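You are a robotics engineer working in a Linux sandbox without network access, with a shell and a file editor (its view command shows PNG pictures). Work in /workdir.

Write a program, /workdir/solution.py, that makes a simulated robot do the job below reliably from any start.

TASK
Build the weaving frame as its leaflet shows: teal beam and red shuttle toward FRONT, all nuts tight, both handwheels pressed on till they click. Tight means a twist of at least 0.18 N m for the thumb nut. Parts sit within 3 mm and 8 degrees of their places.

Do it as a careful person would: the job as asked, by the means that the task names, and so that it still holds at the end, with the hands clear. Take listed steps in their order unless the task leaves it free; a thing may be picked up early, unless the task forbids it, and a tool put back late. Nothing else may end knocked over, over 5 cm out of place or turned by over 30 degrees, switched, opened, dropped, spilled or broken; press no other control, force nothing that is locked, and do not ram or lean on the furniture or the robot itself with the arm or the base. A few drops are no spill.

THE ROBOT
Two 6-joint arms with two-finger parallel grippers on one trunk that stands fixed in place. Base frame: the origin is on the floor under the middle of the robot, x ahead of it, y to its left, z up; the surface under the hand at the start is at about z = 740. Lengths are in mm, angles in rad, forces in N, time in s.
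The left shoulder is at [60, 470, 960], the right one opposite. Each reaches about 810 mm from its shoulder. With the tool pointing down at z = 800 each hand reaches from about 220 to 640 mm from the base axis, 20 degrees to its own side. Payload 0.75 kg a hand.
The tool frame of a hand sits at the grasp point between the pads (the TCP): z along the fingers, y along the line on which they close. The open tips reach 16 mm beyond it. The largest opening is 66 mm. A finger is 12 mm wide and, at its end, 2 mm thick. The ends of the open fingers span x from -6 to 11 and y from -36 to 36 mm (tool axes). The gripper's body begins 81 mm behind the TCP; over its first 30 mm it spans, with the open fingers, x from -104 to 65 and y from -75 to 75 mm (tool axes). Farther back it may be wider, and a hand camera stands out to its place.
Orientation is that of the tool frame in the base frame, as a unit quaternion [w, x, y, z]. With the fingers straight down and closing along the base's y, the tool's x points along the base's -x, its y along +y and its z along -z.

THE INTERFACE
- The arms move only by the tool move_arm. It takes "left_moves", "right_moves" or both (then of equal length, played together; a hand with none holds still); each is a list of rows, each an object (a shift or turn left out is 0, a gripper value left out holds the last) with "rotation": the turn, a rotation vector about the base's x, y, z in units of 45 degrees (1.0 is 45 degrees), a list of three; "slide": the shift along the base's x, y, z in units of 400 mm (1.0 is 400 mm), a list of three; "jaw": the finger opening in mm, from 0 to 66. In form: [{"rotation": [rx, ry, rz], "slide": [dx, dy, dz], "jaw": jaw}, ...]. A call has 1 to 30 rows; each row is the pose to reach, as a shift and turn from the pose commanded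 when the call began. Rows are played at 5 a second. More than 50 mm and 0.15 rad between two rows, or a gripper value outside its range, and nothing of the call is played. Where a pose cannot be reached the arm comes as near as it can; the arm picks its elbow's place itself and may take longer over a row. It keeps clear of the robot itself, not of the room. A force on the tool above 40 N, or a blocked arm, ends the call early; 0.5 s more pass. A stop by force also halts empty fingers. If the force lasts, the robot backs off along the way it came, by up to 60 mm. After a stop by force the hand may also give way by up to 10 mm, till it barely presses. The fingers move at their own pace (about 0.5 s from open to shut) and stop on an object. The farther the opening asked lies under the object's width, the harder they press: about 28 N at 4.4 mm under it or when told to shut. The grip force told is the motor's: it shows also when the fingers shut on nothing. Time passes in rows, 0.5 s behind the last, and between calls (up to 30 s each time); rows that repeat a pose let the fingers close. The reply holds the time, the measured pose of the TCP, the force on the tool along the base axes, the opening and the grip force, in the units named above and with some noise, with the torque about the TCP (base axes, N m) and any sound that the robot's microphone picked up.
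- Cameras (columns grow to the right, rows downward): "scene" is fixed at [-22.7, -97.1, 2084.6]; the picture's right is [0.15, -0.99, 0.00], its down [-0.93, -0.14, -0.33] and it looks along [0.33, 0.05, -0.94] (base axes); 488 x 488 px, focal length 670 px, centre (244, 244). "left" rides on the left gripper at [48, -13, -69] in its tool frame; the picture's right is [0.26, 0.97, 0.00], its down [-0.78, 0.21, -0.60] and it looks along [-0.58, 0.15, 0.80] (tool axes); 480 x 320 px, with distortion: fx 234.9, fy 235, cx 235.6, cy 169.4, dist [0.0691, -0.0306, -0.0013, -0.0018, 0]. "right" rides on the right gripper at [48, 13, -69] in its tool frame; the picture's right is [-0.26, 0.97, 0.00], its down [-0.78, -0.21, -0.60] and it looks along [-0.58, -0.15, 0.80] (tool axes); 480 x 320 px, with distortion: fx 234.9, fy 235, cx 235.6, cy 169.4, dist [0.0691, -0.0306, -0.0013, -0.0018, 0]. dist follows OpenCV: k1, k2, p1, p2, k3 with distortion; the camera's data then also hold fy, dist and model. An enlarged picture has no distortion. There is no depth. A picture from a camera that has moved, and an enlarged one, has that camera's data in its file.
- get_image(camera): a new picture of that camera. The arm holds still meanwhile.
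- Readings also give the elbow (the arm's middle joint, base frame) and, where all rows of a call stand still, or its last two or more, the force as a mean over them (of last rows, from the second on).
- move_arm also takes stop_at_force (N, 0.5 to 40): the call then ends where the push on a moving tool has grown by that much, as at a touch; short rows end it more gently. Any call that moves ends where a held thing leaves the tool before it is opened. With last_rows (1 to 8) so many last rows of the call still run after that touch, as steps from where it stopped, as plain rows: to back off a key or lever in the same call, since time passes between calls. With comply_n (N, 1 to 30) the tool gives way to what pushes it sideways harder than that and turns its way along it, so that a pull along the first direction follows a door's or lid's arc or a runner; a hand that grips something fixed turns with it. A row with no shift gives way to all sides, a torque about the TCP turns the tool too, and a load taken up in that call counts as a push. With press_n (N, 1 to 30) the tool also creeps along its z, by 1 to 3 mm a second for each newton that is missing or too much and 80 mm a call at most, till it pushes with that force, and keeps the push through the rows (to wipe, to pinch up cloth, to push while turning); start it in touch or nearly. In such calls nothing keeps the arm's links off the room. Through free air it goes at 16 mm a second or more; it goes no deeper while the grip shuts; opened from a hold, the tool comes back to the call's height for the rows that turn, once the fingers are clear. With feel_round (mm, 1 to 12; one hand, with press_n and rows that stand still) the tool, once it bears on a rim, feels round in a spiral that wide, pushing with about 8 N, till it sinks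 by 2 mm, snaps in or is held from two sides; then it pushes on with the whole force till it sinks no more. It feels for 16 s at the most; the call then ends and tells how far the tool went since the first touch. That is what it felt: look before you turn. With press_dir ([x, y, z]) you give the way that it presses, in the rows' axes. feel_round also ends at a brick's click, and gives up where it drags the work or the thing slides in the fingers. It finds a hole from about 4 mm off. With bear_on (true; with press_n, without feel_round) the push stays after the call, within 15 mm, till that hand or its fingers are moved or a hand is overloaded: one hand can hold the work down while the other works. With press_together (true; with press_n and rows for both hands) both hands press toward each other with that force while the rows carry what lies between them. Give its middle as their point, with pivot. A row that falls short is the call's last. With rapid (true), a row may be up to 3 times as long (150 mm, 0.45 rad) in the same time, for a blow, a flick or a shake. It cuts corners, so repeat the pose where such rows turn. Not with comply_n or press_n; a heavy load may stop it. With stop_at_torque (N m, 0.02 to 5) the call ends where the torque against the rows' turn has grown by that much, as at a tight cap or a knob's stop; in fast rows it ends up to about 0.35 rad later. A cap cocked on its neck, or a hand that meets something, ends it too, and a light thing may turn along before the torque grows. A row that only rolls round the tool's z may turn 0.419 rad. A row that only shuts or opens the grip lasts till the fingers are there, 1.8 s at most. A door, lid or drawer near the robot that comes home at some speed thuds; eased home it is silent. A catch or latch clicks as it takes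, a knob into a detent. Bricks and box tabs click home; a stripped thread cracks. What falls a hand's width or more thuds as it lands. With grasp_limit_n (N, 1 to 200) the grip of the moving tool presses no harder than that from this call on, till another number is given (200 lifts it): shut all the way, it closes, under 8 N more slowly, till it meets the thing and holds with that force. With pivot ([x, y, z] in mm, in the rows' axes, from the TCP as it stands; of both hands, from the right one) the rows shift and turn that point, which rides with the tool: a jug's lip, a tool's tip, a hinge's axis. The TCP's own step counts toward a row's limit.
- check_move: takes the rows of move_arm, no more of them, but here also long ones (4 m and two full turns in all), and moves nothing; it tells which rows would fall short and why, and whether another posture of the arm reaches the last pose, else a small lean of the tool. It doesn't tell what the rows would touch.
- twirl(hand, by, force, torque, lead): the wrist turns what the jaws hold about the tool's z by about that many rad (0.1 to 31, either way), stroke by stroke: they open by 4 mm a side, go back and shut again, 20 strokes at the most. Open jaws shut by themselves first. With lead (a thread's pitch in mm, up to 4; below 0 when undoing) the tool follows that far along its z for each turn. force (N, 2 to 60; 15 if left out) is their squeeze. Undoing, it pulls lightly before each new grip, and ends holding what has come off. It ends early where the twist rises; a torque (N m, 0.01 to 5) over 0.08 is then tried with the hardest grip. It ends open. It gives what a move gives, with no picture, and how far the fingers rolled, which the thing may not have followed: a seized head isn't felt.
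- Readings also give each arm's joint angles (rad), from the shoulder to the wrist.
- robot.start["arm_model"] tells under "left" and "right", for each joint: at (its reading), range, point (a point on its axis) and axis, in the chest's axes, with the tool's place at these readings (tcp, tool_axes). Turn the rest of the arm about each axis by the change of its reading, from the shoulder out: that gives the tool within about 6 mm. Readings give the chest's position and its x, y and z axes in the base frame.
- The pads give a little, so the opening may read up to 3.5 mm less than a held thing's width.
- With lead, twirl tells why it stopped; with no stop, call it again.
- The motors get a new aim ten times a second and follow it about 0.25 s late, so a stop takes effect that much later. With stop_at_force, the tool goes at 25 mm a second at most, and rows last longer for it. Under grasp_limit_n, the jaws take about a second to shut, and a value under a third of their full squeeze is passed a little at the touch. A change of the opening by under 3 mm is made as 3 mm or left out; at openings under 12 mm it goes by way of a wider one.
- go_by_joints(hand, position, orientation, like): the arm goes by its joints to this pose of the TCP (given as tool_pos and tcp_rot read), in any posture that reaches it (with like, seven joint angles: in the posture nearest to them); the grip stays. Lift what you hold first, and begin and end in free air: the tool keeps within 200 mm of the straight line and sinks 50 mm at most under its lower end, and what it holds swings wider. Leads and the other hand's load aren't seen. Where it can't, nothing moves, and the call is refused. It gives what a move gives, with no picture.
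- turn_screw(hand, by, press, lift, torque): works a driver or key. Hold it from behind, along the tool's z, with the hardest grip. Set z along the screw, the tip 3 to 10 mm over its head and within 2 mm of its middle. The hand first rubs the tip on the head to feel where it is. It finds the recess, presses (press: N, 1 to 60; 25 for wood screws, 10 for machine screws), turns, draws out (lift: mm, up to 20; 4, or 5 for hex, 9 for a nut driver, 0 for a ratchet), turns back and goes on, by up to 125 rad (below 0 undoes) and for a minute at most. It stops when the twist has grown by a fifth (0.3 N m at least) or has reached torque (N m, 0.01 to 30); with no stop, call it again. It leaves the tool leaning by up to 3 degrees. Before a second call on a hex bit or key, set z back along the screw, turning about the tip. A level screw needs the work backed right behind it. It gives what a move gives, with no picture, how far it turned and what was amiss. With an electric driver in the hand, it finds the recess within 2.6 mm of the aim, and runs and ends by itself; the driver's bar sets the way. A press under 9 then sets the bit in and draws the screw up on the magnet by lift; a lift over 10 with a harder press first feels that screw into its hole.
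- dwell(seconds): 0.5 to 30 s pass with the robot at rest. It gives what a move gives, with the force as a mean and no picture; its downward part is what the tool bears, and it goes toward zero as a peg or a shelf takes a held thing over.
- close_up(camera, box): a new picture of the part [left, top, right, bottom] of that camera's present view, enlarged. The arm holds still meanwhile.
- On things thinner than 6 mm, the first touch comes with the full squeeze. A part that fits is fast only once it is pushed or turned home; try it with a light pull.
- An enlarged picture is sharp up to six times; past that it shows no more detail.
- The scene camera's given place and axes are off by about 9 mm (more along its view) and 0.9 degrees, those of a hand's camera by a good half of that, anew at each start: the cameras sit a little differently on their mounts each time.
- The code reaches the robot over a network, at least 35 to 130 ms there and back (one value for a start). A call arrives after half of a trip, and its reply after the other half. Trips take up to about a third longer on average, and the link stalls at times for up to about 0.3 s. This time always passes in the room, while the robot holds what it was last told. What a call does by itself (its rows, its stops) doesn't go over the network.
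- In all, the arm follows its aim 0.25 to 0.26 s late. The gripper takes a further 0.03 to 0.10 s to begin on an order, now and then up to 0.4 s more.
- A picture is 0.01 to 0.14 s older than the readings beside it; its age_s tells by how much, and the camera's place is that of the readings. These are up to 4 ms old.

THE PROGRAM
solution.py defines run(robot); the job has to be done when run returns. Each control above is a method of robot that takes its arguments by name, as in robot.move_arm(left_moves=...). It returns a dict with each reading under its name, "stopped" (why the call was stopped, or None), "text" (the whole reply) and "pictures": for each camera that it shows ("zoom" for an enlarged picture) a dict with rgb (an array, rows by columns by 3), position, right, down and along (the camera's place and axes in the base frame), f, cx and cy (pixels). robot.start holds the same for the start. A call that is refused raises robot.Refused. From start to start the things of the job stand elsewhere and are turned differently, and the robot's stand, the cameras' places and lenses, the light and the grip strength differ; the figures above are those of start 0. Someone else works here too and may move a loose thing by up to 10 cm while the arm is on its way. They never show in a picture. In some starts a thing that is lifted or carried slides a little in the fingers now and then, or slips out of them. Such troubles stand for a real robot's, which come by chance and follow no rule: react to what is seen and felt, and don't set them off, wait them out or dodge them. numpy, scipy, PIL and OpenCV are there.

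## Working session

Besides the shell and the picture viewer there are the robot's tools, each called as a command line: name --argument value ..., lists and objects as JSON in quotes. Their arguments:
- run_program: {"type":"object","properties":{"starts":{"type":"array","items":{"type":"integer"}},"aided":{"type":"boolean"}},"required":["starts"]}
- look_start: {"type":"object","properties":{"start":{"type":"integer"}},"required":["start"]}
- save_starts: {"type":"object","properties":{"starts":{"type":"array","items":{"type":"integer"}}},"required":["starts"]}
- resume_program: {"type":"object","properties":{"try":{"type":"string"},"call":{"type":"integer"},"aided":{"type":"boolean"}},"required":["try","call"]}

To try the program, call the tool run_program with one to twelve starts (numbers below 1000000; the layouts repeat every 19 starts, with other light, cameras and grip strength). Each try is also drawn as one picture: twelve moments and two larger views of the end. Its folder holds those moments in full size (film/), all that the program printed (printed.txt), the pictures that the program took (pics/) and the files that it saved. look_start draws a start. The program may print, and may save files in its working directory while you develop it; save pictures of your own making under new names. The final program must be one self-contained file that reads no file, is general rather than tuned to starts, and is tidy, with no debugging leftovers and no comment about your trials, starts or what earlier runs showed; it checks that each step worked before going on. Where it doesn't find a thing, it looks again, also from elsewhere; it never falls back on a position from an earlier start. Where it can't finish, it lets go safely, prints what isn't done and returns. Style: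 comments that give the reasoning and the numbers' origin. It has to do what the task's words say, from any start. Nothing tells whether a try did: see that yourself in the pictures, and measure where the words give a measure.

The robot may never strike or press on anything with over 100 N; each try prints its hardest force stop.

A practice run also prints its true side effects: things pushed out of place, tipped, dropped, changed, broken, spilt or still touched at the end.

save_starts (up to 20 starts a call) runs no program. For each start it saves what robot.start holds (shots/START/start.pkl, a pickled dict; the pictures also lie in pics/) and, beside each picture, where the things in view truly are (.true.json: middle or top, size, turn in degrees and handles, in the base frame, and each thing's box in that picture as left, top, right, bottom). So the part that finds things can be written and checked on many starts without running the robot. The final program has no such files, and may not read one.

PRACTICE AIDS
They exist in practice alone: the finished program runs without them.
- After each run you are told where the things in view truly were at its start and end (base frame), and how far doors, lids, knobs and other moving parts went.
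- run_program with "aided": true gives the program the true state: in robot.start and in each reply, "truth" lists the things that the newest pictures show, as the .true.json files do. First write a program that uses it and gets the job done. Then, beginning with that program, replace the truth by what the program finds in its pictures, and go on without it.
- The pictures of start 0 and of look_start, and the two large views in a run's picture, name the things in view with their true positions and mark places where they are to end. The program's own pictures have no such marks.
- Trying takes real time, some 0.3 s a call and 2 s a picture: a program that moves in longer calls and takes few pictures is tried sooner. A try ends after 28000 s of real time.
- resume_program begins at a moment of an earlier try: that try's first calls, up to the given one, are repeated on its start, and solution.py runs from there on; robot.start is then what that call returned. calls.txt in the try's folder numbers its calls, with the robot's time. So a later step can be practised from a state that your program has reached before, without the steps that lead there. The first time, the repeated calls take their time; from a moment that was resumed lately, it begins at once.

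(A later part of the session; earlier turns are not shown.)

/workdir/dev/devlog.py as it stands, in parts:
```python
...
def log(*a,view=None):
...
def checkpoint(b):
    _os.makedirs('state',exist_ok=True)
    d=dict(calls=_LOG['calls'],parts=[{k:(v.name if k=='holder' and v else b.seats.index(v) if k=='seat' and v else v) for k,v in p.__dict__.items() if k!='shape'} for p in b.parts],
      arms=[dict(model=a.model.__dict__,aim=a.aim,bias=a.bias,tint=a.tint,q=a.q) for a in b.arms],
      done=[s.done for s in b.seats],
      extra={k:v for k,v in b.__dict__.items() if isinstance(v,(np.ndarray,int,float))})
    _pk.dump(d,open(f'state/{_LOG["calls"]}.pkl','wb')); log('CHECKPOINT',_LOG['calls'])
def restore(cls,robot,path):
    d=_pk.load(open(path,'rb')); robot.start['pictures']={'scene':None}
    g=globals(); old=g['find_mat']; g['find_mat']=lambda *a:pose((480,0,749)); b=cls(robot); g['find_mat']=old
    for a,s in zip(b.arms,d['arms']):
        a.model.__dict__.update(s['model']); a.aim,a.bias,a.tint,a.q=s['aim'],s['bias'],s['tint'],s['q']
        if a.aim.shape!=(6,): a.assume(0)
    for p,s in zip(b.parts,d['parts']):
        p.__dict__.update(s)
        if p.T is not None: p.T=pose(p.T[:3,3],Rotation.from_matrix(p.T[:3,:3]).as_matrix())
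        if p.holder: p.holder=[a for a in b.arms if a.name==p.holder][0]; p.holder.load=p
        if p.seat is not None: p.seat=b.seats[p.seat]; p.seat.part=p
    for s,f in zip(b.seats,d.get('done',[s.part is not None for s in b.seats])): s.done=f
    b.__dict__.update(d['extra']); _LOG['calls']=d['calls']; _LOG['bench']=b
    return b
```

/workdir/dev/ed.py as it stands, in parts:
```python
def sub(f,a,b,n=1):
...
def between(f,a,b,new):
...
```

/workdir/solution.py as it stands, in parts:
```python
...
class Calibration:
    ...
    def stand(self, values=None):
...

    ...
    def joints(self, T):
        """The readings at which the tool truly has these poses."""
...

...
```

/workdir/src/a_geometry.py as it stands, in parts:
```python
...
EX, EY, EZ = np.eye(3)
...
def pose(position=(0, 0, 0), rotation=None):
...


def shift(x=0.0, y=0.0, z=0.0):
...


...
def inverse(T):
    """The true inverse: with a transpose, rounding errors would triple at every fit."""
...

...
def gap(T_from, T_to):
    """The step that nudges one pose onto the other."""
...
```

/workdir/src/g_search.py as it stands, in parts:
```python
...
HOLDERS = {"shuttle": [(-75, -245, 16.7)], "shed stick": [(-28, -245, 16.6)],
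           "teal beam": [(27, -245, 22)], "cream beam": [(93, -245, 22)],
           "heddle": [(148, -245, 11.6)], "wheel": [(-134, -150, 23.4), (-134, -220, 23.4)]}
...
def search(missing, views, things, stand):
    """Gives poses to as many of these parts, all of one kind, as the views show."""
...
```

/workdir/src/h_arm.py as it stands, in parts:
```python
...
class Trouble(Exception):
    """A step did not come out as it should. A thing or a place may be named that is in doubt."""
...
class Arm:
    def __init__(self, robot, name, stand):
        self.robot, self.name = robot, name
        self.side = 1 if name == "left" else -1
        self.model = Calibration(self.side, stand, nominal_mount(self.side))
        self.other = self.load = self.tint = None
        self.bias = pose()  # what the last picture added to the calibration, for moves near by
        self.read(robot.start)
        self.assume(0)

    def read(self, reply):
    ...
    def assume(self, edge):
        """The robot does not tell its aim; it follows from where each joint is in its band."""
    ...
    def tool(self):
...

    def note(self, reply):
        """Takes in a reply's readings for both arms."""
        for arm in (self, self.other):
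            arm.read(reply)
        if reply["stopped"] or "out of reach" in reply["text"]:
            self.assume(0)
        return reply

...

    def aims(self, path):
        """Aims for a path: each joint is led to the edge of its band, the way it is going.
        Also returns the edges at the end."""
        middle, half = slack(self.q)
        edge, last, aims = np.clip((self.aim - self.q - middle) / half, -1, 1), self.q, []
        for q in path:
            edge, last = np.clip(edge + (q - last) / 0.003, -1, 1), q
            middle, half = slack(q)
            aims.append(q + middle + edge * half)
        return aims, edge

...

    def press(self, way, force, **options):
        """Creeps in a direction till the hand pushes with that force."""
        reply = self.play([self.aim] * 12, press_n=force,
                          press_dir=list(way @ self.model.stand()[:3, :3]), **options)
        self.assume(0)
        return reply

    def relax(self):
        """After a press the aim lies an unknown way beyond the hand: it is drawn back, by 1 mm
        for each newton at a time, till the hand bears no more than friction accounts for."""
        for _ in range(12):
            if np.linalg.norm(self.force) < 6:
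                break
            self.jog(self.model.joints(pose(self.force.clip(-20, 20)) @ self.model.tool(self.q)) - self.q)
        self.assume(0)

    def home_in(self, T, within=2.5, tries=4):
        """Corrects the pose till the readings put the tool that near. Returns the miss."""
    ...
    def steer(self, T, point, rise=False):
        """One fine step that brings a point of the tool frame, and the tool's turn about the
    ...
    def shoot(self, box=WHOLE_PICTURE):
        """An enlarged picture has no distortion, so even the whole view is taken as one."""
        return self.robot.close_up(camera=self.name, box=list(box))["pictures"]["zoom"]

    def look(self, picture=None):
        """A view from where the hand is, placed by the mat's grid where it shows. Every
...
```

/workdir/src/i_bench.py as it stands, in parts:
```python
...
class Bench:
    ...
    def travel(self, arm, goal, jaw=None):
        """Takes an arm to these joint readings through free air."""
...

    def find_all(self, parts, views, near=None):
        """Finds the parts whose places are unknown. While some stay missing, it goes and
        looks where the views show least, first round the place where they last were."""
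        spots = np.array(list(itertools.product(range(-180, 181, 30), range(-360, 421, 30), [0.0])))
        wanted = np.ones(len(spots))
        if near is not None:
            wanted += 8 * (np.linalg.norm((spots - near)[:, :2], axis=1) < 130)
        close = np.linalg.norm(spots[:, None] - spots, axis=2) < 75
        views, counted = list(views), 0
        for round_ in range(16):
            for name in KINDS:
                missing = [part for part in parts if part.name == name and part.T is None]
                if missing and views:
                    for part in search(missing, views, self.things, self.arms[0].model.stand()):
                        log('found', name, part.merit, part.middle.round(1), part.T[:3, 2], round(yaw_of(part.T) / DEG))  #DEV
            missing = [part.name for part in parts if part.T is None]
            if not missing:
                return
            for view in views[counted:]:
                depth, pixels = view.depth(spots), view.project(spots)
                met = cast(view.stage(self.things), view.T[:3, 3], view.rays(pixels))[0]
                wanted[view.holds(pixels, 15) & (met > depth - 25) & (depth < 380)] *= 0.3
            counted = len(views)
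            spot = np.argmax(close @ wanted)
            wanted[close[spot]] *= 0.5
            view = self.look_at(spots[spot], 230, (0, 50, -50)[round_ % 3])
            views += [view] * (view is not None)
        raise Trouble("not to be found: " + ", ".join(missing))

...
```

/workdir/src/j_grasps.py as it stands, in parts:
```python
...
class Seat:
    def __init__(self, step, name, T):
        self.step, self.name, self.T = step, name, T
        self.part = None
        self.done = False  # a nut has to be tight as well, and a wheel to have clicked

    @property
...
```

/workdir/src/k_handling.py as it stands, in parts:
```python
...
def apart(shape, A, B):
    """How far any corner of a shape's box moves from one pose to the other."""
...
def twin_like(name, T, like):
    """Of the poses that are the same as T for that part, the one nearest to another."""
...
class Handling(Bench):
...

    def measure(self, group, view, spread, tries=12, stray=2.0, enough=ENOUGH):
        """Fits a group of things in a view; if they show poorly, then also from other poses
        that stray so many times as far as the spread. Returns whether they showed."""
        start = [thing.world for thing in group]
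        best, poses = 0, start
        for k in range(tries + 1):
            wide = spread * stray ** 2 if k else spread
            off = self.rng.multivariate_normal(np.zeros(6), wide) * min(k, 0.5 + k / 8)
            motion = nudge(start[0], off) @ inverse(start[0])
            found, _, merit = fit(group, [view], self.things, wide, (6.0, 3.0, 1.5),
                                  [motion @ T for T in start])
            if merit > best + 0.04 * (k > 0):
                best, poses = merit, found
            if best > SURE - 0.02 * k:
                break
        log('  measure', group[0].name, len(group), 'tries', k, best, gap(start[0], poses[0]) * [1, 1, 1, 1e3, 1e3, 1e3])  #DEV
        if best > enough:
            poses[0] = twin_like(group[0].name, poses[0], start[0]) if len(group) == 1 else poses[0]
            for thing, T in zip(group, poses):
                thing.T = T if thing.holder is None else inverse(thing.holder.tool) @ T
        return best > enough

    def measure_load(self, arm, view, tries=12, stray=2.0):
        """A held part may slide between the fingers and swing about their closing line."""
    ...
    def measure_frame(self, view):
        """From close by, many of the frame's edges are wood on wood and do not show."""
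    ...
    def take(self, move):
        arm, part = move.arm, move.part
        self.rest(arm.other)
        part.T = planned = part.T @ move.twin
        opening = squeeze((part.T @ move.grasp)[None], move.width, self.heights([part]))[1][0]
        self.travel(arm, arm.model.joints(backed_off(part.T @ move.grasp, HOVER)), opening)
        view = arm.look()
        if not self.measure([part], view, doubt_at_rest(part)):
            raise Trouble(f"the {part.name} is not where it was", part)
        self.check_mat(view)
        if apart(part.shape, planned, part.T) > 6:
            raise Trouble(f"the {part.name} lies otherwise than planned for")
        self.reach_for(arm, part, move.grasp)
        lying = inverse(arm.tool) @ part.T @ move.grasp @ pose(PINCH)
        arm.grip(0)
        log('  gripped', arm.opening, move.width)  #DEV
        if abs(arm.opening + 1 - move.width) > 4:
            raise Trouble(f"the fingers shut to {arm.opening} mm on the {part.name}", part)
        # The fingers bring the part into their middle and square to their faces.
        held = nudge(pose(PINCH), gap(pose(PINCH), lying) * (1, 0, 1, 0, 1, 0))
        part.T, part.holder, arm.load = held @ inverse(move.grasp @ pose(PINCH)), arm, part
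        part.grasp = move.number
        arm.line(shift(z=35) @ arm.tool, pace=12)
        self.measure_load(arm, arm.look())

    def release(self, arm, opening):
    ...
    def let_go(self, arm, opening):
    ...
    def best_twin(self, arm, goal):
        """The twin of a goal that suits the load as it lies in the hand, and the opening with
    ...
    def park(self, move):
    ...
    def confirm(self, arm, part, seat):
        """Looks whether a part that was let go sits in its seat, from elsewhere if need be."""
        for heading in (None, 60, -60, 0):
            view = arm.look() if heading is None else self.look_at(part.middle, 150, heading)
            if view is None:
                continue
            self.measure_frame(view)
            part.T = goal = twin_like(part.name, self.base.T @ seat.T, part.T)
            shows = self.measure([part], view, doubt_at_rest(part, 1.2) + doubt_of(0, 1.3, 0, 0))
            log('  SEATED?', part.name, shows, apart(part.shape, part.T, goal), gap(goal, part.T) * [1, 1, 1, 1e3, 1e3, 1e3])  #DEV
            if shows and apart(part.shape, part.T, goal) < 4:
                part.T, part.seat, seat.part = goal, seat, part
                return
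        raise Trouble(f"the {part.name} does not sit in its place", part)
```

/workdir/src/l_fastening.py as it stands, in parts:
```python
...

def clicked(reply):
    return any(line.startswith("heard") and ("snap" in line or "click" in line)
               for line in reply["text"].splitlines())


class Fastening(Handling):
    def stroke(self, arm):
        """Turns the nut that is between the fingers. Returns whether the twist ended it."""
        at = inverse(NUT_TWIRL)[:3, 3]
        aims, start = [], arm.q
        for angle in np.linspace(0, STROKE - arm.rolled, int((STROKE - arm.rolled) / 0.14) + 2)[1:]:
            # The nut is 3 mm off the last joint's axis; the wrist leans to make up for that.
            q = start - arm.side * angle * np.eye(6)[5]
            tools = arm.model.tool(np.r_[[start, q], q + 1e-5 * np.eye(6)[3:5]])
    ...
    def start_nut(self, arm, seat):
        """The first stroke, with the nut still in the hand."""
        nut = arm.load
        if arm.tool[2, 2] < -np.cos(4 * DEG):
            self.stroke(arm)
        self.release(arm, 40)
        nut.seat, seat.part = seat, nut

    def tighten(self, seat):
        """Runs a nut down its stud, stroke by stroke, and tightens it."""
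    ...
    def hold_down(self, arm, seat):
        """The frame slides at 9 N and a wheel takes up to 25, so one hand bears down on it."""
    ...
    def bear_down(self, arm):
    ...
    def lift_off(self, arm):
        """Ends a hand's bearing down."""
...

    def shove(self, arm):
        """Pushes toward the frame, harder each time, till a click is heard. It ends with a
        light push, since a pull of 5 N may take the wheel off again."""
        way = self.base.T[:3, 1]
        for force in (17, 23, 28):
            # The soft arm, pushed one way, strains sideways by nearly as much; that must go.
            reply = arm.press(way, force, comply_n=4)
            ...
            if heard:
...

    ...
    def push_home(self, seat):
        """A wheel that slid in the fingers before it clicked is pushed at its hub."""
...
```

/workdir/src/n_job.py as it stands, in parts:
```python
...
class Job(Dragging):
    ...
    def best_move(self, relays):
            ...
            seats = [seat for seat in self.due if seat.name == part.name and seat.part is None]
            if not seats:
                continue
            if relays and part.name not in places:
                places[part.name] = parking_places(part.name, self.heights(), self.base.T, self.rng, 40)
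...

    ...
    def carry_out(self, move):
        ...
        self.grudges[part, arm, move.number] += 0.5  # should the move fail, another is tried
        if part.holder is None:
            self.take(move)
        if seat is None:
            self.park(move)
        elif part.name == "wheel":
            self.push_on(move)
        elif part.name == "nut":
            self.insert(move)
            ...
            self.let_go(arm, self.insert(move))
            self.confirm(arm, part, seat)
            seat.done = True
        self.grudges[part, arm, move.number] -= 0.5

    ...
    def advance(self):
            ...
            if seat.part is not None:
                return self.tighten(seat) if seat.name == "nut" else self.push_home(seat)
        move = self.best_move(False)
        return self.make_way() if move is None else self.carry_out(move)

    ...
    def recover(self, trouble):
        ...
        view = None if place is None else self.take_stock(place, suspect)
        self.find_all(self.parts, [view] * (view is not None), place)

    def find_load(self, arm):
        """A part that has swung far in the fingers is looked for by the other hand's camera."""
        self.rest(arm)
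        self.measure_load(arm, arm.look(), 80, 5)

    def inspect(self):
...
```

View /workdir/pics/a.png

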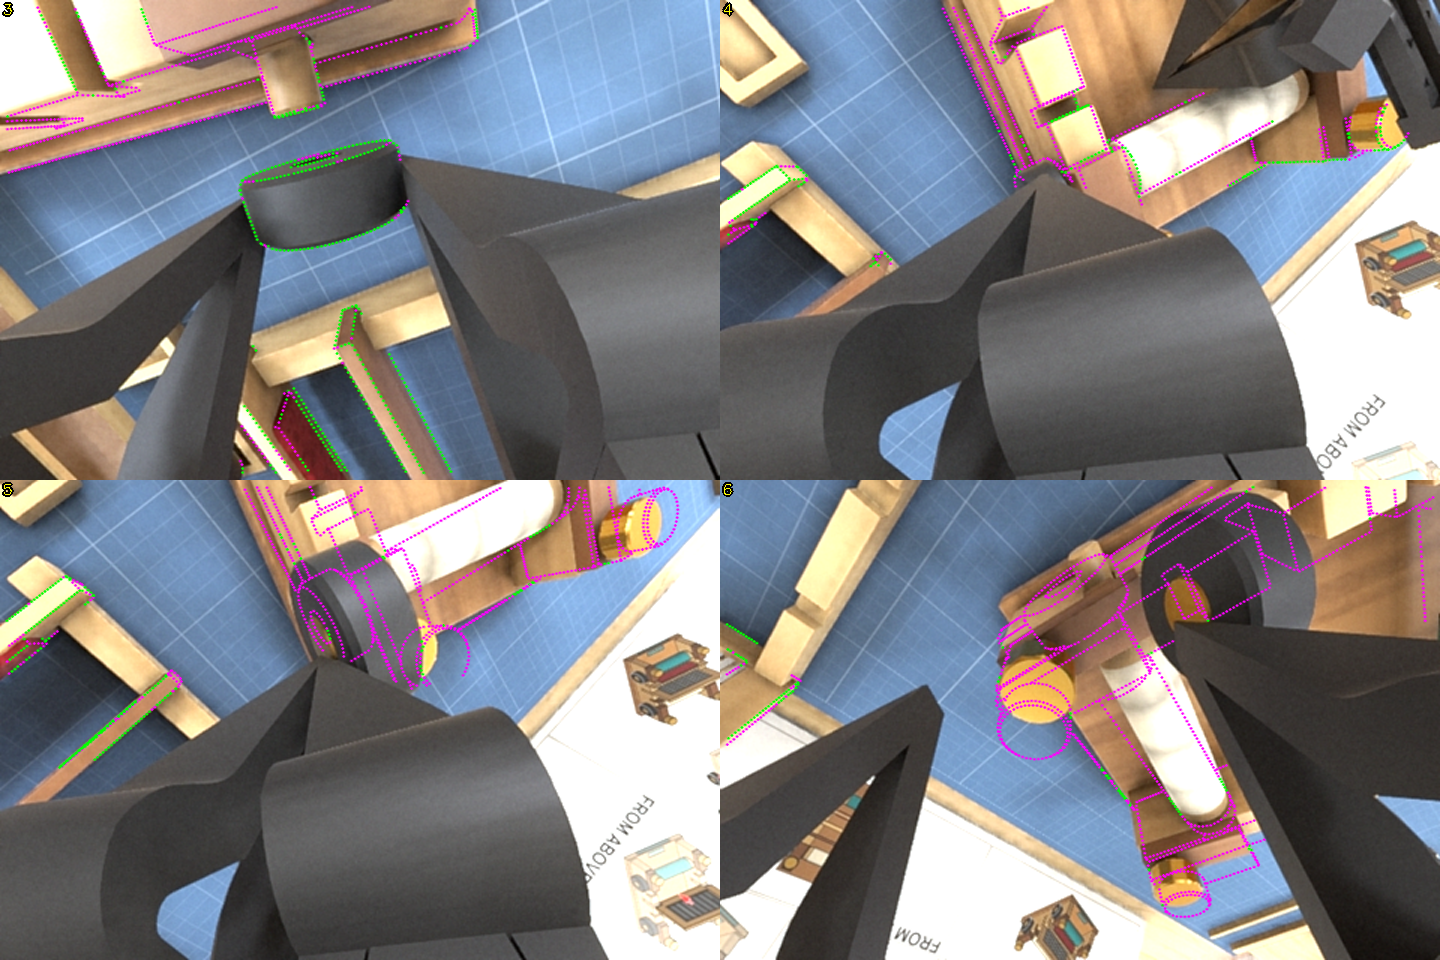

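```bash
cd /workdir; cat src/g_search.py
```

```text
# ======================================================================================
# Searching the pictures for a part: its colour tells where to try, its edges decide.
# ======================================================================================

UPRIGHT, ON_SIDE, ON_OTHER_SIDE, UPSIDE_DOWN = (spin(EX, a * np.pi / 2) for a in (0, 1, -1, 2))
FLAT_DOWN = [UPRIGHT, spin(EY, np.pi / 2), spin(EY, -np.pi / 2)]
# For each kind: how many there are, the colour to look for, and the ways it can lie.
KINDS = {
    "base": (1, "board", [UPRIGHT]),
    "side": (2, "wood", [UPRIGHT, ON_SIDE]),
    "teal beam": (1, "teal", [UPRIGHT]),
    "cream beam": (1, "cream", [UPRIGHT]),
    "heddle": (1, "wood", FLAT_DOWN[:2]),
    "shuttle": (1, "red", FLAT_DOWN[:2]),
    "shed stick": (1, "walnut", FLAT_DOWN[:2]),
    "wheel": (2, "black", [UPRIGHT, ON_SIDE, ON_OTHER_SIDE]),
    "nut": (4, "brass", [UPRIGHT, UPSIDE_DOWN, ON_SIDE]),
    "cap": (4, "walnut", [UPRIGHT, ON_SIDE, ON_OTHER_SIDE, UPSIDE_DOWN]),
}
# The places that the mat's rack and cradles have for parts; they are tried first.
HOLDERS = {"shuttle": [(-75, -245, 16.7)], "shed stick": [(-28, -245, 16.6)],
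           "teal beam": [(27, -245, 22)], "cream beam": [(93, -245, 22)],
           "heddle": [(148, -245, 11.6)], "wheel": [(-134, -150, 23.4), (-134, -220, 23.4)]}
HALF_TURN = spin(EZ, np.pi)
MAT_TOP = Shape([box(both(MAT_HALF[0] - 6), both(MAT_HALF[1] - 6), (-1, 0), "mat")])


def doubt_of(across, up, tilt, yaw):
    """A pose's covariance from its spreads in mm and degrees."""
    return np.diag(np.array([across, across, up, tilt * DEG, tilt * DEG, yaw * DEG]) ** 2)


def covered(view, stage):
    """The pixels that these things take up, and a little more."""
    mask = np.zeros(view.rgb.shape[:2], np.uint8)
    for thing, T in stage:
        for solid in thing.shape.solids[thing.name in ("mat", "table"):]:
            corners = carry(T, solid.corners)
            if view.depth(corners).min() < 20:
                corners = carry(T, np.linspace(*solid.ends.swapaxes(0, 1), 30).reshape(-1, 3))
            corners = corners[view.depth(corners) >= 20]
            if len(corners):
                pixels = np.rint(view.project(corners)).astype(np.int32)
                cv2.fillConvexPoly(mask, cv2.convexHull(pixels), 1)
    return cv2.dilate(mask, np.ones((3, 3))) > 0


def looks_like(view, material):
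    """For each pixel, from 0 to 1, whether it has that material's colour."""
    k = MATERIALS.index(material)
    rgb = cv2.GaussianBlur(view.rgb, (0, 0), 0.8)
    tone, table = chroma(rgb), CHROMAS[MATERIALS.index("table")]
    off = np.linalg.norm(tone - CHROMAS[k], axis=2) / TONE_SPREAD[k]
    if material == "walnut":  # the table is as dark where it is shaded, but yellower
        off += 6 * ((tone - CHROMAS[k]) @ unit(table - CHROMAS[k]) / 0.27 - 0.15).clip(0)
    # Brightness counts against the mat's: shade takes much away, a gleam adds little.
    light = np.log(rgb.mean(2) + LOG_FLOOR) - BRIGHTNESS[k]
    if view.blue.mean() > 0.02:
        light -= np.log(np.median(rgb[view.blue].mean(1)) + LOG_FLOOR) - BRIGHTNESS[0]
    off = np.hypot(off, np.maximum(light - 0.25, -0.7 - light).clip(0) / 0.12)
    return (1 / (1 + (off / 2) ** 4) * ~view.blue).astype(np.float32)


def lay(name, T, heights):
    """The part at that place, tipped and lowered till it lies as low as it can."""
    shape = SHAPES[name]
    T, middle = T @ pose(shape.middle), shape.middle
    tips = np.arange(-27, 28, 3) * DEG if name == "cap" else [0]
    trials = np.array([nudge(T, np.r_[0, 0, 0, a, b, 0]) @ pose(-middle)
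                       for a, b in itertools.product(tips, repeat=2)])
    points = SKINS[name] @ trials[:, :3, :3].swapaxes(1, 2) + trials[:, None, :3, 3]
    lifts = (heights.under(points, 0.0) - points[..., 2]).max(1)
    tipped = np.linalg.norm(gap(trials, T)[:, 3:], axis=1)
    best = np.argmin(lifts + 4 * tipped)
    return shift(z=lifts[best]) @ trials[best]


def likely_places(name, views, things, heights, count):
    """Poses at which the part would account for colour not accounted for."""
    _, material, rests = KINDS[name]
    shape, cell = SHAPES[name], 3.0
    # The yellow cloth, off the mat's left end, would pass for brass.
    low, high = (-220.0, -400.0), (220.0, 400.0 if name == "nut" else 460.0)
    votes = []
    for view in views:
        taken = covered(view, view.stage(things))
        # Over the mat, anything that is not blue is worth a try.
        over_mat = covered(view, [(Thing("mat's top", MAT_TOP), pose())]) & ~view.blue
        vote = np.maximum(2 * looks_like(view, material) - 1, 1.4 * over_mat - 1)
        votes.append(np.dstack([vote * ~taken, ~taken]))
    coloured = np.concatenate([s.corners for s in shape.solids
                               if s.material == MATERIALS.index(material)])
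    places = []
    for rest, ground in itertools.product(rests, (4, TABLE_Z + 2) if name == "cap" else (2,)):
        corners = carry(rest, coloured - shape.middle)
        level = (corners[:, 2].max() + corners[:, 2].min()) / 2 - carry(
            rest, shape.corners - shape.middle)[:, 2].min()
        total = 0
        for view, vote in zip(views, votes):
            laid, seen = from_above(view, level + ground, low, high, cell, vote.astype(np.float32))
            total = total + laid * seen[..., None]
        evidence = (total[..., 0] / (total[..., 1] + 0.7)).astype(np.float32)
        size = int(np.abs(corners).max() * 1.5 / cell) + 5
        scores, yaws = [], np.arange(0, 180, np.clip(400 / shape.radius, 4, 15)) * DEG
        for yaw in yaws:
            inside = np.zeros((2 * size + 1,) * 2, np.uint8)
            cells = carry(spin(EZ, yaw), corners)[:, 1::-1] / cell + size
            cv2.fillConvexPoly(inside, cv2.convexHull(np.rint(cells).astype(np.int32)), 1)
            around = cv2.dilate(inside, np.ones((9, 9))) - cv2.dilate(inside, np.ones((3, 3)))
            kernel = inside / inside.sum() - 0.5 * around / around.sum()
            scores.append(cv2.filter2D(evidence, -1, kernel.astype(np.float32)))
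        best, yaw_at = np.max(scores, 0), yaws[np.argmax(scores, 0)]
        for _ in range(count):
            i, j = np.unravel_index(best.argmax(), best.shape)
            if best[i, j] < 0.3:
                break
            for half in (pose(), HALF_TURN):
                T = flat(*(low + cell * np.array([i, j])), 0, yaw_at[i, j]) @ half @ rest
                places.append(lay(name, T @ pose(-shape.middle), heights))
            cv2.circle(best, (int(j), int(i)), int(min(shape.radius, 35) / cell), -9, -1)
    return places


def best_views(thing, T, views, things, count):
    """The views that show most of a thing at that pose, the nearer the better."""
    points = carry(T, SKINS[thing.name][::1 + len(SKINS[thing.name]) // 60])
    worth = np.zeros(len(views))
    for k, view in enumerate(views):
        depth = view.depth(points)
        inside = view.holds(view.project(points), 3) & (depth > 20)
        if inside.any():
            stage = [(t, P) for t, P in view.stage(things) if t is not thing]
            met = cast(stage, view.T[:3, 3], view.rays(view.project(points[inside])))[0]
            worth[k] = (met > depth[inside] - 3).sum() / len(points) / np.median(depth[inside])
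    return [views[k] for k in np.argsort(-worth)[:count] if worth[k] > 0.25 * worth.max()]


def try_at(thing, T, views, things, rough=1.0):
    """Fits a part from a rough pose. Returns how well its edges show, and the pose."""
    views = best_views(thing, T, views, things, 4)
    if not views:
        return 0.0, T
    loose = thing.name == "cap"
    spread = doubt_of(5 * rough, 4 if loose else 1.5, 12 if loose else 1.5, 8 * rough)
    turns = np.linspace(-1, 1, 7) * rough * 8 / thing.shape.radius
    middle = carry(T, thing.shape.middle) - T[:3, 3]
    search = np.array([np.r_[(x, y, 0) - np.cross(EZ * yaw, middle), 0, 0, yaw] for x, y, yaw in
                       itertools.product(*[np.linspace(-8, 8, 9) * rough] * 2, turns)])
    (T,), _, merit = fit([thing], views, things, spread, (10 * rough, 4.0, 2.5, 1.5), [T], search)
    return merit, T


ENOUGH = 0.5  # the agreement from which a part counts as seen; wrong poses reach about 0.4


def search(missing, views, things, stand):
    """Gives poses to as many of these parts, all of one kind, as the views show."""
    name, found = missing[0].name, []
    probe = Thing(name, SHAPES[name])
    for rough in (0, 1, 2):
        known = [t for t in things if t not in missing] + found
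        if rough:
            heights = Heights(stand, [(t.shape, t.T) for t in known if t.holder is None])
            places = likely_places(name, views, known, heights, len(missing) - len(found) + rough)
        else:
            places = [pose(p) for p in HOLDERS.get(name, ())]
        tries = [try_at(probe, T, views, known, max(rough, 1)) for T in places]
        # A second go, from where the first ended, catches parts that were only half met.
        tries += [try_at(probe, T, views, known) for merit, T in tries if 0.3 < merit < 0.75]
        for merit, probe.T in sorted(tries, key=lambda pair: -pair[0]):
            free = all(np.linalg.norm(probe.middle - t.middle) > 15 for t in known + found
                       if t.name not in ("mat", "table", "base"))
            if merit > ENOUGH and free and len(found) < len(missing):
                found.append(missing[len(found)])
                found[-1].T = probe.T
                found[-1].merit = merit  #DEV
        if len(found) == len(missing):
            break
    return found
```

```bash
cd /workdir; grep -E "shoved|felt|touched|pushed|steer" runs/042*/log.txt | head -24; cat dev/lg.sh; head -20 src/a_geometry.py
```

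```text
[778 1170s 8]    steer [-0.22 -1.3  -3.39  2.52 -4.21  0.5 ] [-4.3  -4.72 -1.    6.4  -2.4  -6.  ] [-0.09  1.4   0.9 ]
[779 1171s 9]    steer [-0.29  0.86 -4.01  9.05 -0.58 -3.94] [-3.79 -4.16 -5.31 10.37  2.89 -3.23] [-0.3  0.2  0.7]
[780 1172s 9]    steer [-0.4   0.67 -1.71  8.72 -2.23  3.89] [ -4.09  -3.86  -5.74  16.53   3.79 -13.73] [ 1.4 -0.4  1.8]
[791 1190s 37]    steer [ 0.59 -0.13 -0.78  0.74 -0.39  3.54] [  4.3   -5.99 -18.     0.33   2.4    6.  ] [-2.11 -3.49  0.31]
[792 1191s 39]    steer [ 0.31 -0.07 -1.1  -0.26  0.06  3.25] [  3.9   -6.12 -14.11  -1.98  -1.4    4.07] [-3.11 -3.29  0.51]
[794 1194s 50]   touched [  0.92 -11.15  -1.28] [-4.51 -8.28  6.22]
[795 1200s 70]   felt [ 0.36 -1.8  -1.2 ] [ 0.  -0.9  2.3]
[796 1204s 80]   shoved False [-11.76 -21.86   4.36] [ 0.13 -0.08  0.17] [  -6.2  -103.02   56.31] [ 0.01  0.19 -0.98]
[797 1207s 90]   shoved False [-14.68 -28.05   3.57] [ 0.09 -0.13  0.19] [  -5.65 -102.17   56.35] [ 0.    0.18 -0.98]
[798 1210s 101]   shoved False [-15.79 -32.85   4.28] [-0.03 -0.14  0.17] [  -5.24 -101.56   56.27] [ 0.    0.16 -0.99]
[799 1213s 111]   pushed False [ 0.63  0.02 -1.39] [ 0.46 -8.31 -5.89]
[814 1242s 158]    steer [ 0.46  0.32 -0.19 -3.41 -6.78 -5.85] [-4.3  -6.16 -7.14  9.01 -2.4  -6.  ] [-0.8 -0.9  1.6]
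[815 1243s 160]    steer [-0.09  0.27  0.19 -3.86 -4.57 -4.24] [-4.2  -6.28 -7.53  9.64 -0.87 -2.6 ] [-1.8   0.11  1.41]
[816 1244s 163]    steer [-0.81 -0.15 -0.85 -6.33 -2.22 -1.6 ] [ -4.02 -28.01  -7.56   9.31   1.52  -0.38] [ 2.61  3.49 -1.81]
[818 1248s 174]   shoved False [ -8.25 -18.27   2.85] [ 0.   -0.03  0.17] [   5.72 -113.04   53.69] [-0.11  0.47 -0.87]
[819 1251s 183]   shoved False [-13.87 -27.75   4.88] [ 0.26 -0.04  0.16] [   6.09 -112.83   53.45] [-0.11  0.47 -0.87]
[820 1254s 193]   shoved False [-13.67 -29.85   6.28] [0.15 0.02 0.27] [   6.82 -112.52   53.38] [-0.12  0.48 -0.87]
#!/bin/bash
# lg.sh run [all] : compact log
f=$(ls -d /workdir/runs/$1* | head -1)/log.txt
if [ "$2" = all ]; then cat $f; else grep -vE "follow|steer| look |CHECKPOINT" $f; fi | sed -E 's/  */ /g; s/\[ /[/g; s/ \]/]/g; s/^\[([0-9]+) ([0-9]+s) [0-9]+\]/\1 \2/; s/(\.[0-9])[0-9]([] ])/\1\2/3g' | cut -c1-${W:-170}
import collections
import itertools

import cv2
import numpy as np
from scipy.spatial.transform import Rotation

# ======================================================================================
# Poses. Lengths are in mm; angles are in rad unless a name or comment says degrees.
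# ======================================================================================

DEG = np.pi / 180
EX, EY, EZ = np.eye(3)


def turn(vector):
    """Rotation matrix of a rotation vector."""
    return cv2.Rodrigues(np.array(vector, float))[0]
```

```bash
cd /workdir/dev; python - <<'E'
from ed import *
f='h_arm.py'
between(f,'''    def note(self, reply):''','''    def aims(self, path):''','''    def listen(self, reply):
        for line in reply["text"].splitlines():
            if line.startswith("heard"):
                self.heard += re.findall("snap|click|pop", line)
        return reply

    def note(self, reply):
        """Takes in a reply's readings for both arms."""
        for arm in (self, self.other):
            arm.read(reply)
        if reply["stopped"] or "out of reach" in reply["text"]:
            self.assume(0)
        return self.listen(reply)

    def send(self, rows, **options):
        try:
            return self.note(self.robot.move_arm(**{self.name + "_moves": rows}, **options))
        except self.robot.Refused as refusal:
            self.assume(0)
            raise Trouble(f"a move was refused: {refusal}") from None

    def play(self, aims, jaw=None, **options):
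        """Runs through these aims, in as many calls as it takes, unless a call is stopped."""
        for first in range(0, len(aims), 30):
            reply = self.send(self.rows(aims[first:first + 30], jaw), **options)
            if reply["stopped"]:
                break
        return reply

''')
between(f,'''    def press(self, way, force''','''    def relax(self)''','''    def press(self, way, force, turns=np.zeros((12, 3)), **options):
        """Creeps in a direction till the hand pushes with that force, turning as it does."""
        axes = self.model.stand()[:3, :3]
        rows = [{"rotation": list(vector)} for vector in turns @ axes / (np.pi / 4)]
        reply = self.send(rows, press_n=force, press_dir=list(way @ axes), **options)
        self.assume(0)
        return reply

''')
sub(f,'''        self.other = self.load = self.tint = None
''','''        self.other = self.load = self.tint = None
        self.heard = []
''')
sub(f,'''        return self.robot.close_up(camera=self.name, box=list(box))["pictures"]["zoom"]''','''        return self.listen(self.robot.close_up(camera=self.name, box=list(box)))["pictures"]["zoom"]''')
sub('a_geometry.py','import itertools\n','import itertools\nimport re\n')
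f='l_fastening.py'
between(f,'def clicked(reply)','class Fastening','''def clicked(arm):
    """Whether the last thing heard was a wheel going home, not one coming off."""
    return arm.heard[-1:] in (["snap"], ["click"])


''')
between(f,'    def shove(self, arm)',None,'''    def shove(self, arm, goal):
        """Pushes the wheel toward the frame, harder each time, till it clicks. The soft arm,
        pushed one way, strains sideways and tilts by 3 mrad for each newton, which jams the
        wheel; so the hand gives way, turns against the tilt, and rocks a little."""
        way, time = self.base.T[:3, 1], np.arange(1, 16)[:, None] / 15
        ramp, rocking = np.minimum(2.5 * time, 1), 0.04 * np.sin(4 * np.pi * time) * arm.tool[:3, 1]
        last, turned = 5, np.zeros(3)
        for force in (12, 18, 23, 27, 27):
            if clicked(arm):
                break
            more = gap(arm.tool, goal)[3:] + 0.003 * (force - last) * np.cross(arm.tool[:3, 2], way)
            last, turned = force, turned + more
            stopped = arm.press(way, force, ramp * more + rocking, comply_n=4)["stopped"]
            log('  shoved', force, arm.heard, arm.force, arm.torque, gap(goal, arm.tool) * [1, 1, 1, 1e3, 1e3, 1e3])  #DEV
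            if stopped:  # an overload also ends the other hand's bearing down
                return self.bear_down(arm.other)
        # It ends with a light push, since a pull of 5 N may take the wheel off again.
        arm.press(way, 4, -ramp * turned)

    def push_on(self, move):
        """Pushes the wheel that is in the hand on its stub."""
        arm, wheel, seat = move.arm, move.part, move.seat
        goal, opening = self.best_twin(arm, self.base.T @ seat.T)

        def tool_at(short):
            place = twin_like("wheel", self.base.T @ shift(y=-short) @ seat.T, goal)
            return place @ inverse(wheel.T)

        def off():
            return (inverse(self.base.T @ seat.T) @ wheel.world)[:3, 3]

        # The stub meets the bore 12.5 mm short of the wheel's seat.
        if not self.at_seat(wheel, seat):
            self.travel(arm, arm.model.joints(tool_at(24)))
        self.hold_down(arm.other, seat)
        for _ in range(5):
            arm.home_in(pose(self.base.T[:3, 1] * (-22 - off()[1])) @ arm.tool, 4)
            view, arm.heard = arm.look(), []
            self.measure_load(arm, view)
            self.measure_frame(view)
            arm.home_in(tool_at(17), 2, 3)
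            for _ in range(5):
                if np.linalg.norm(off()[::2]) < 0.8:
                    break
                arm.steer(tool_at(-off()[1]), wheel.T[:3, 3], rise=True)
            arm.press(self.base.T[:3, 1], 5)
            log('  touched', off(), arm.force)  #DEV
            if off()[1] < -9 and np.linalg.norm(off()[::2]) < 5:  # it stands on the stub's rim
                arm.press(self.base.T[:3, 1], 12, feel_round=3)
                log('  felt', off(), arm.force)  #DEV
            if off()[1] > -8 and np.linalg.norm(off()[::2]) < 5:
                self.shove(arm, tool_at(0))
            log('  pushed', arm.heard, off(), arm.force)  #DEV
            if clicked(arm):
                break
        else:
            raise Trouble("the wheel does not click on its stub")
        self.let_go(arm, opening + 6)
        if clicked(arm):
            self.put_in(wheel, seat)
        self.lift_off(arm.other)
        if not seat.done:
            raise Trouble("the wheel came off again", wheel)
        self.confirm(arm, wheel, seat)
''')
sub(f,'''        self.release(arm, 40)
        nut.seat, seat.part = seat, nut
''','''        self.release(arm, 40)
        self.put_in(nut, seat)
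''')
f='k_handling.py'
sub(f,'''    def measure(self, group''','''    def haunts(self, name):
        """A part that is lost may have stayed at a seat to which it was brought."""
        return super().haunts(name) + [self.base.T @ shift(y=-6 * (name == "wheel")) @ seat.last_held
                                       for seat in self.seats
                                       if seat.name == name and seat.tried and seat.part is None]

    def at_seat(self, part, seat):
        """Whether a part sits in a seat; a nut may be anywhere on its stud, a wheel on its stub."""
        off = (inverse(self.base.T @ seat.T) @ part.world)[:3, 3]
        play = {"nut": EZ * np.clip(off[2], 0, 9), "wheel": EY * np.clip(off[1], -13, 0)}
        place = self.base.T @ pose(play.get(part.name, 0 * EZ)) @ seat.T
        return apart(part.shape, part.world, twin_like(part.name, place, part.world)) < 4

    def put_in(self, part, seat):
        part.seat, seat.part, seat.done = seat, part, part.name != "nut"
        if seat.done:
            part.T = twin_like(part.name, self.base.T @ seat.T, part.T)

    def measure(self, group''')
sub(f,'''        arm.line(shift(z=35) @ arm.tool, pace=12)
        self.measure_load(arm, arm.look())
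''','''        if not (part.name == "wheel" and move.seat is not None and self.at_seat(part, move.seat)):
            arm.line(shift(z=35) @ arm.tool, pace=12)
            self.measure_load(arm, arm.look())
''')
sub(f,'''            if shows and apart(part.shape, part.T, goal) < 4:
                part.T, part.seat, seat.part = goal, seat, part
                return
''','''            if shows and apart(part.shape, part.T, goal) < 4:
                return self.put_in(part, seat)
''')
sub('j_grasps.py','''        self.part = None
        self.done = False  # a nut has to be tight as well, and a wheel to have clicked
''','''        self.part, self.tried = None, False
        self.done = False  # a nut has to be tight as well
''')
f='n_job.py'
sub(f,'''            self.confirm(arm, part, seat)
            seat.done = True
''','''            self.confirm(arm, part, seat)
''')
sub(f,'''        if part.holder is None:
            self.take(move)
        if seat is None:
            self.park(move)
        elif part.name == "wheel":''','''        if part.holder is None:
            self.take(move)
        if seat is not None:
            seat.tried = True
        if seat is None:
            self.park(move)
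        elif part.name == "wheel":''')
sub(f,'''            if not seats:
                continue
''','''            seats = [seat for seat in seats if self.at_seat(part, seat)] or seats
            if not seats:
                continue
''')
sub(f,'''                return self.tighten(seat) if seat.name == "nut" else self.push_home(seat)
''','''                return self.tighten(seat)
''')
sub(f,'''        self.find_all(self.parts, [view] * (view is not None), place)
''','''        self.find_all(self.parts, [view] * (view is not None), place)
        for part, seat in itertools.product(self.loose, self.due):
            # A wheel counts only once it has been heard to click.
            if (part.name == seat.name != "wheel" and part.holder is None and seat.part is None
                    and self.at_seat(part, seat)):
                self.put_in(part, seat)
''')
f='g_search.py'
sub(f,'def search(missing, views, things, stand):','def search(missing, haunts, views, things, stand):')
sub(f,"            places = [pose(p) for p in HOLDERS.get(name, ())]\n","            places = haunts\n")
f='i_bench.py'
sub(f,"search(missing, views, self.things, self.arms[0].model.stand())","search(missing, self.haunts(name), views, self.things, self.arms[0].model.stand())")
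sub(f,'''    def find_all(self''','''    def haunts(self, name):
        """The poses at which a part is looked for first."""
        return [pose(place) for place in HOLDERS.get(name, ())]

    def find_all(self''')
sub('/workdir/dev/devlog.py',"    b.__dict__.update(d['extra'])","    for s,f in zip(b.seats,d.get('tried',[])): s.tried=f\n    b.__dict__.update(d['extra'])")
sub('/workdir/dev/devlog.py',"      done=[s.done for s in b.seats],","      done=[s.done for s in b.seats],tried=[s.tried for s in b.seats],")
E
cd ..; grep -n "search(" src/*.py dev/*.py | grep -v "def " | cut -c1-140; dev/res.sh 039 774; python -c "import ast;ast.parse(open('solution.py').read())"
```

```text
src/i_bench.py:169:                    for part in search(missing, self.haunts(name), views, self.things, self.arms[0].model.stand()):
dev/t21.py:21:        got=search([Thing(name,SHAPES[name]) for _ in range(n)],views,things,stands[0]); things+=got
dev/t23.py:6:        things+=search([Thing(nm,SHAPES[nm]) for _ in range(n)],views,things,stands[0])
dev/t42.py:7:    m=re.search(r'\(row (\d+): ([^;]*); short by ([\d.]+) mm and ([\d.]+)',r['text'])
039_start8 774
```

resume_program --try "039_start8" --call 774

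```text
start 8: the program ran to its end; ended at 1459 s after 236 calls; force stops 0; side effects: sl heddle is still touched; picture: runs/043_start8/film.png
truly, at the start (base frame, mm): frame base middle [415.0, 20.0, 790.0], turned -90.0 degrees; frame side middle [420.0, 175.0, 771.0], turned -91.0 degrees; frame side middle [420.0, 237.0, 771.0], turned -89.0 degrees; teal cloth beam middle [407.0, -232.0, 771.0], turned 0.0 degrees; cream warp beam middle [473.0, -232.0, 771.0], turned 0.0 degrees; bearing cap middle [320.0, 298.0, 760.0], turned -103.0 degrees; bearing cap middle [505.0, 404.0, 750.0], turned 76.0 degrees; bearing cap middle [397.0, 361.0, 760.0], turned 168.0 degrees; bearing cap middle [523.0, 290.0, 759.0], turned -51.0 degrees; heddle middle [528.0, -225.0, 796.0], turned -90.0 degrees; shed stick middle [352.0, -225.0, 773.0], turned -90.0 degrees; red stick shuttle middle [305.0, -225.0, 773.0], turned -90.0 degrees; handwheel middle [246.0, -130.0, 772.0], turned -161.0 degrees; handwheel middle [246.0, -200.0, 772.0], turned -161.0 degrees; thumb nut middle [255.0, 290.0, 757.0], turned -90.0 degrees; thumb nut middle [255.0, 228.0, 757.0], turned -90.0 degrees
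truly, at the end (base frame, mm): frame base middle [334.0, 2.0, 790.0], turned -96.0 degrees; frame side middle [326.0, -67.0, 787.0], turned -96.0 degrees; frame side middle [342.0, 72.0, 787.0], turned -96.0 degrees; teal cloth beam middle [268.0, 2.0, 796.0], turned -6.0 degrees; cream warp beam middle [399.0, -12.0, 796.0], turned -4.0 degrees; bearing cap middle [247.0, -59.0, 813.0], turned 84.0 degrees; bearing cap middle [406.0, -77.0, 813.0], turned -93.0 degrees; bearing cap middle [262.0, 79.0, 813.0], turned 83.0 degrees; bearing cap middle [421.0, 63.0, 813.0], turned -96.0 degrees; heddle middle [219.0, -356.0, 1023.0], turned 148.0 degrees; shed stick middle [352.0, -225.0, 773.0], turned -90.0 degrees; red stick shuttle middle [305.0, -225.0, 773.0], turned -90.0 degrees; handwheel middle [390.0, -95.0, 796.0], turned 173.0 degrees; handwheel middle [258.0, -81.0, 796.0], turned 173.0 degrees; thumb nut middle [421.0, -77.0, 830.0], turned -16.0 degrees; thumb nut middle [436.0, 62.0, 830.0], turned 14.0 degrees
the heddle does not go in
as it lies in the hand, the heddle cannot be set down as planned
as it lies in the hand, the heddle cannot be set down as planned
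END False ['heddle', 'shuttle', 'shed stick']
```

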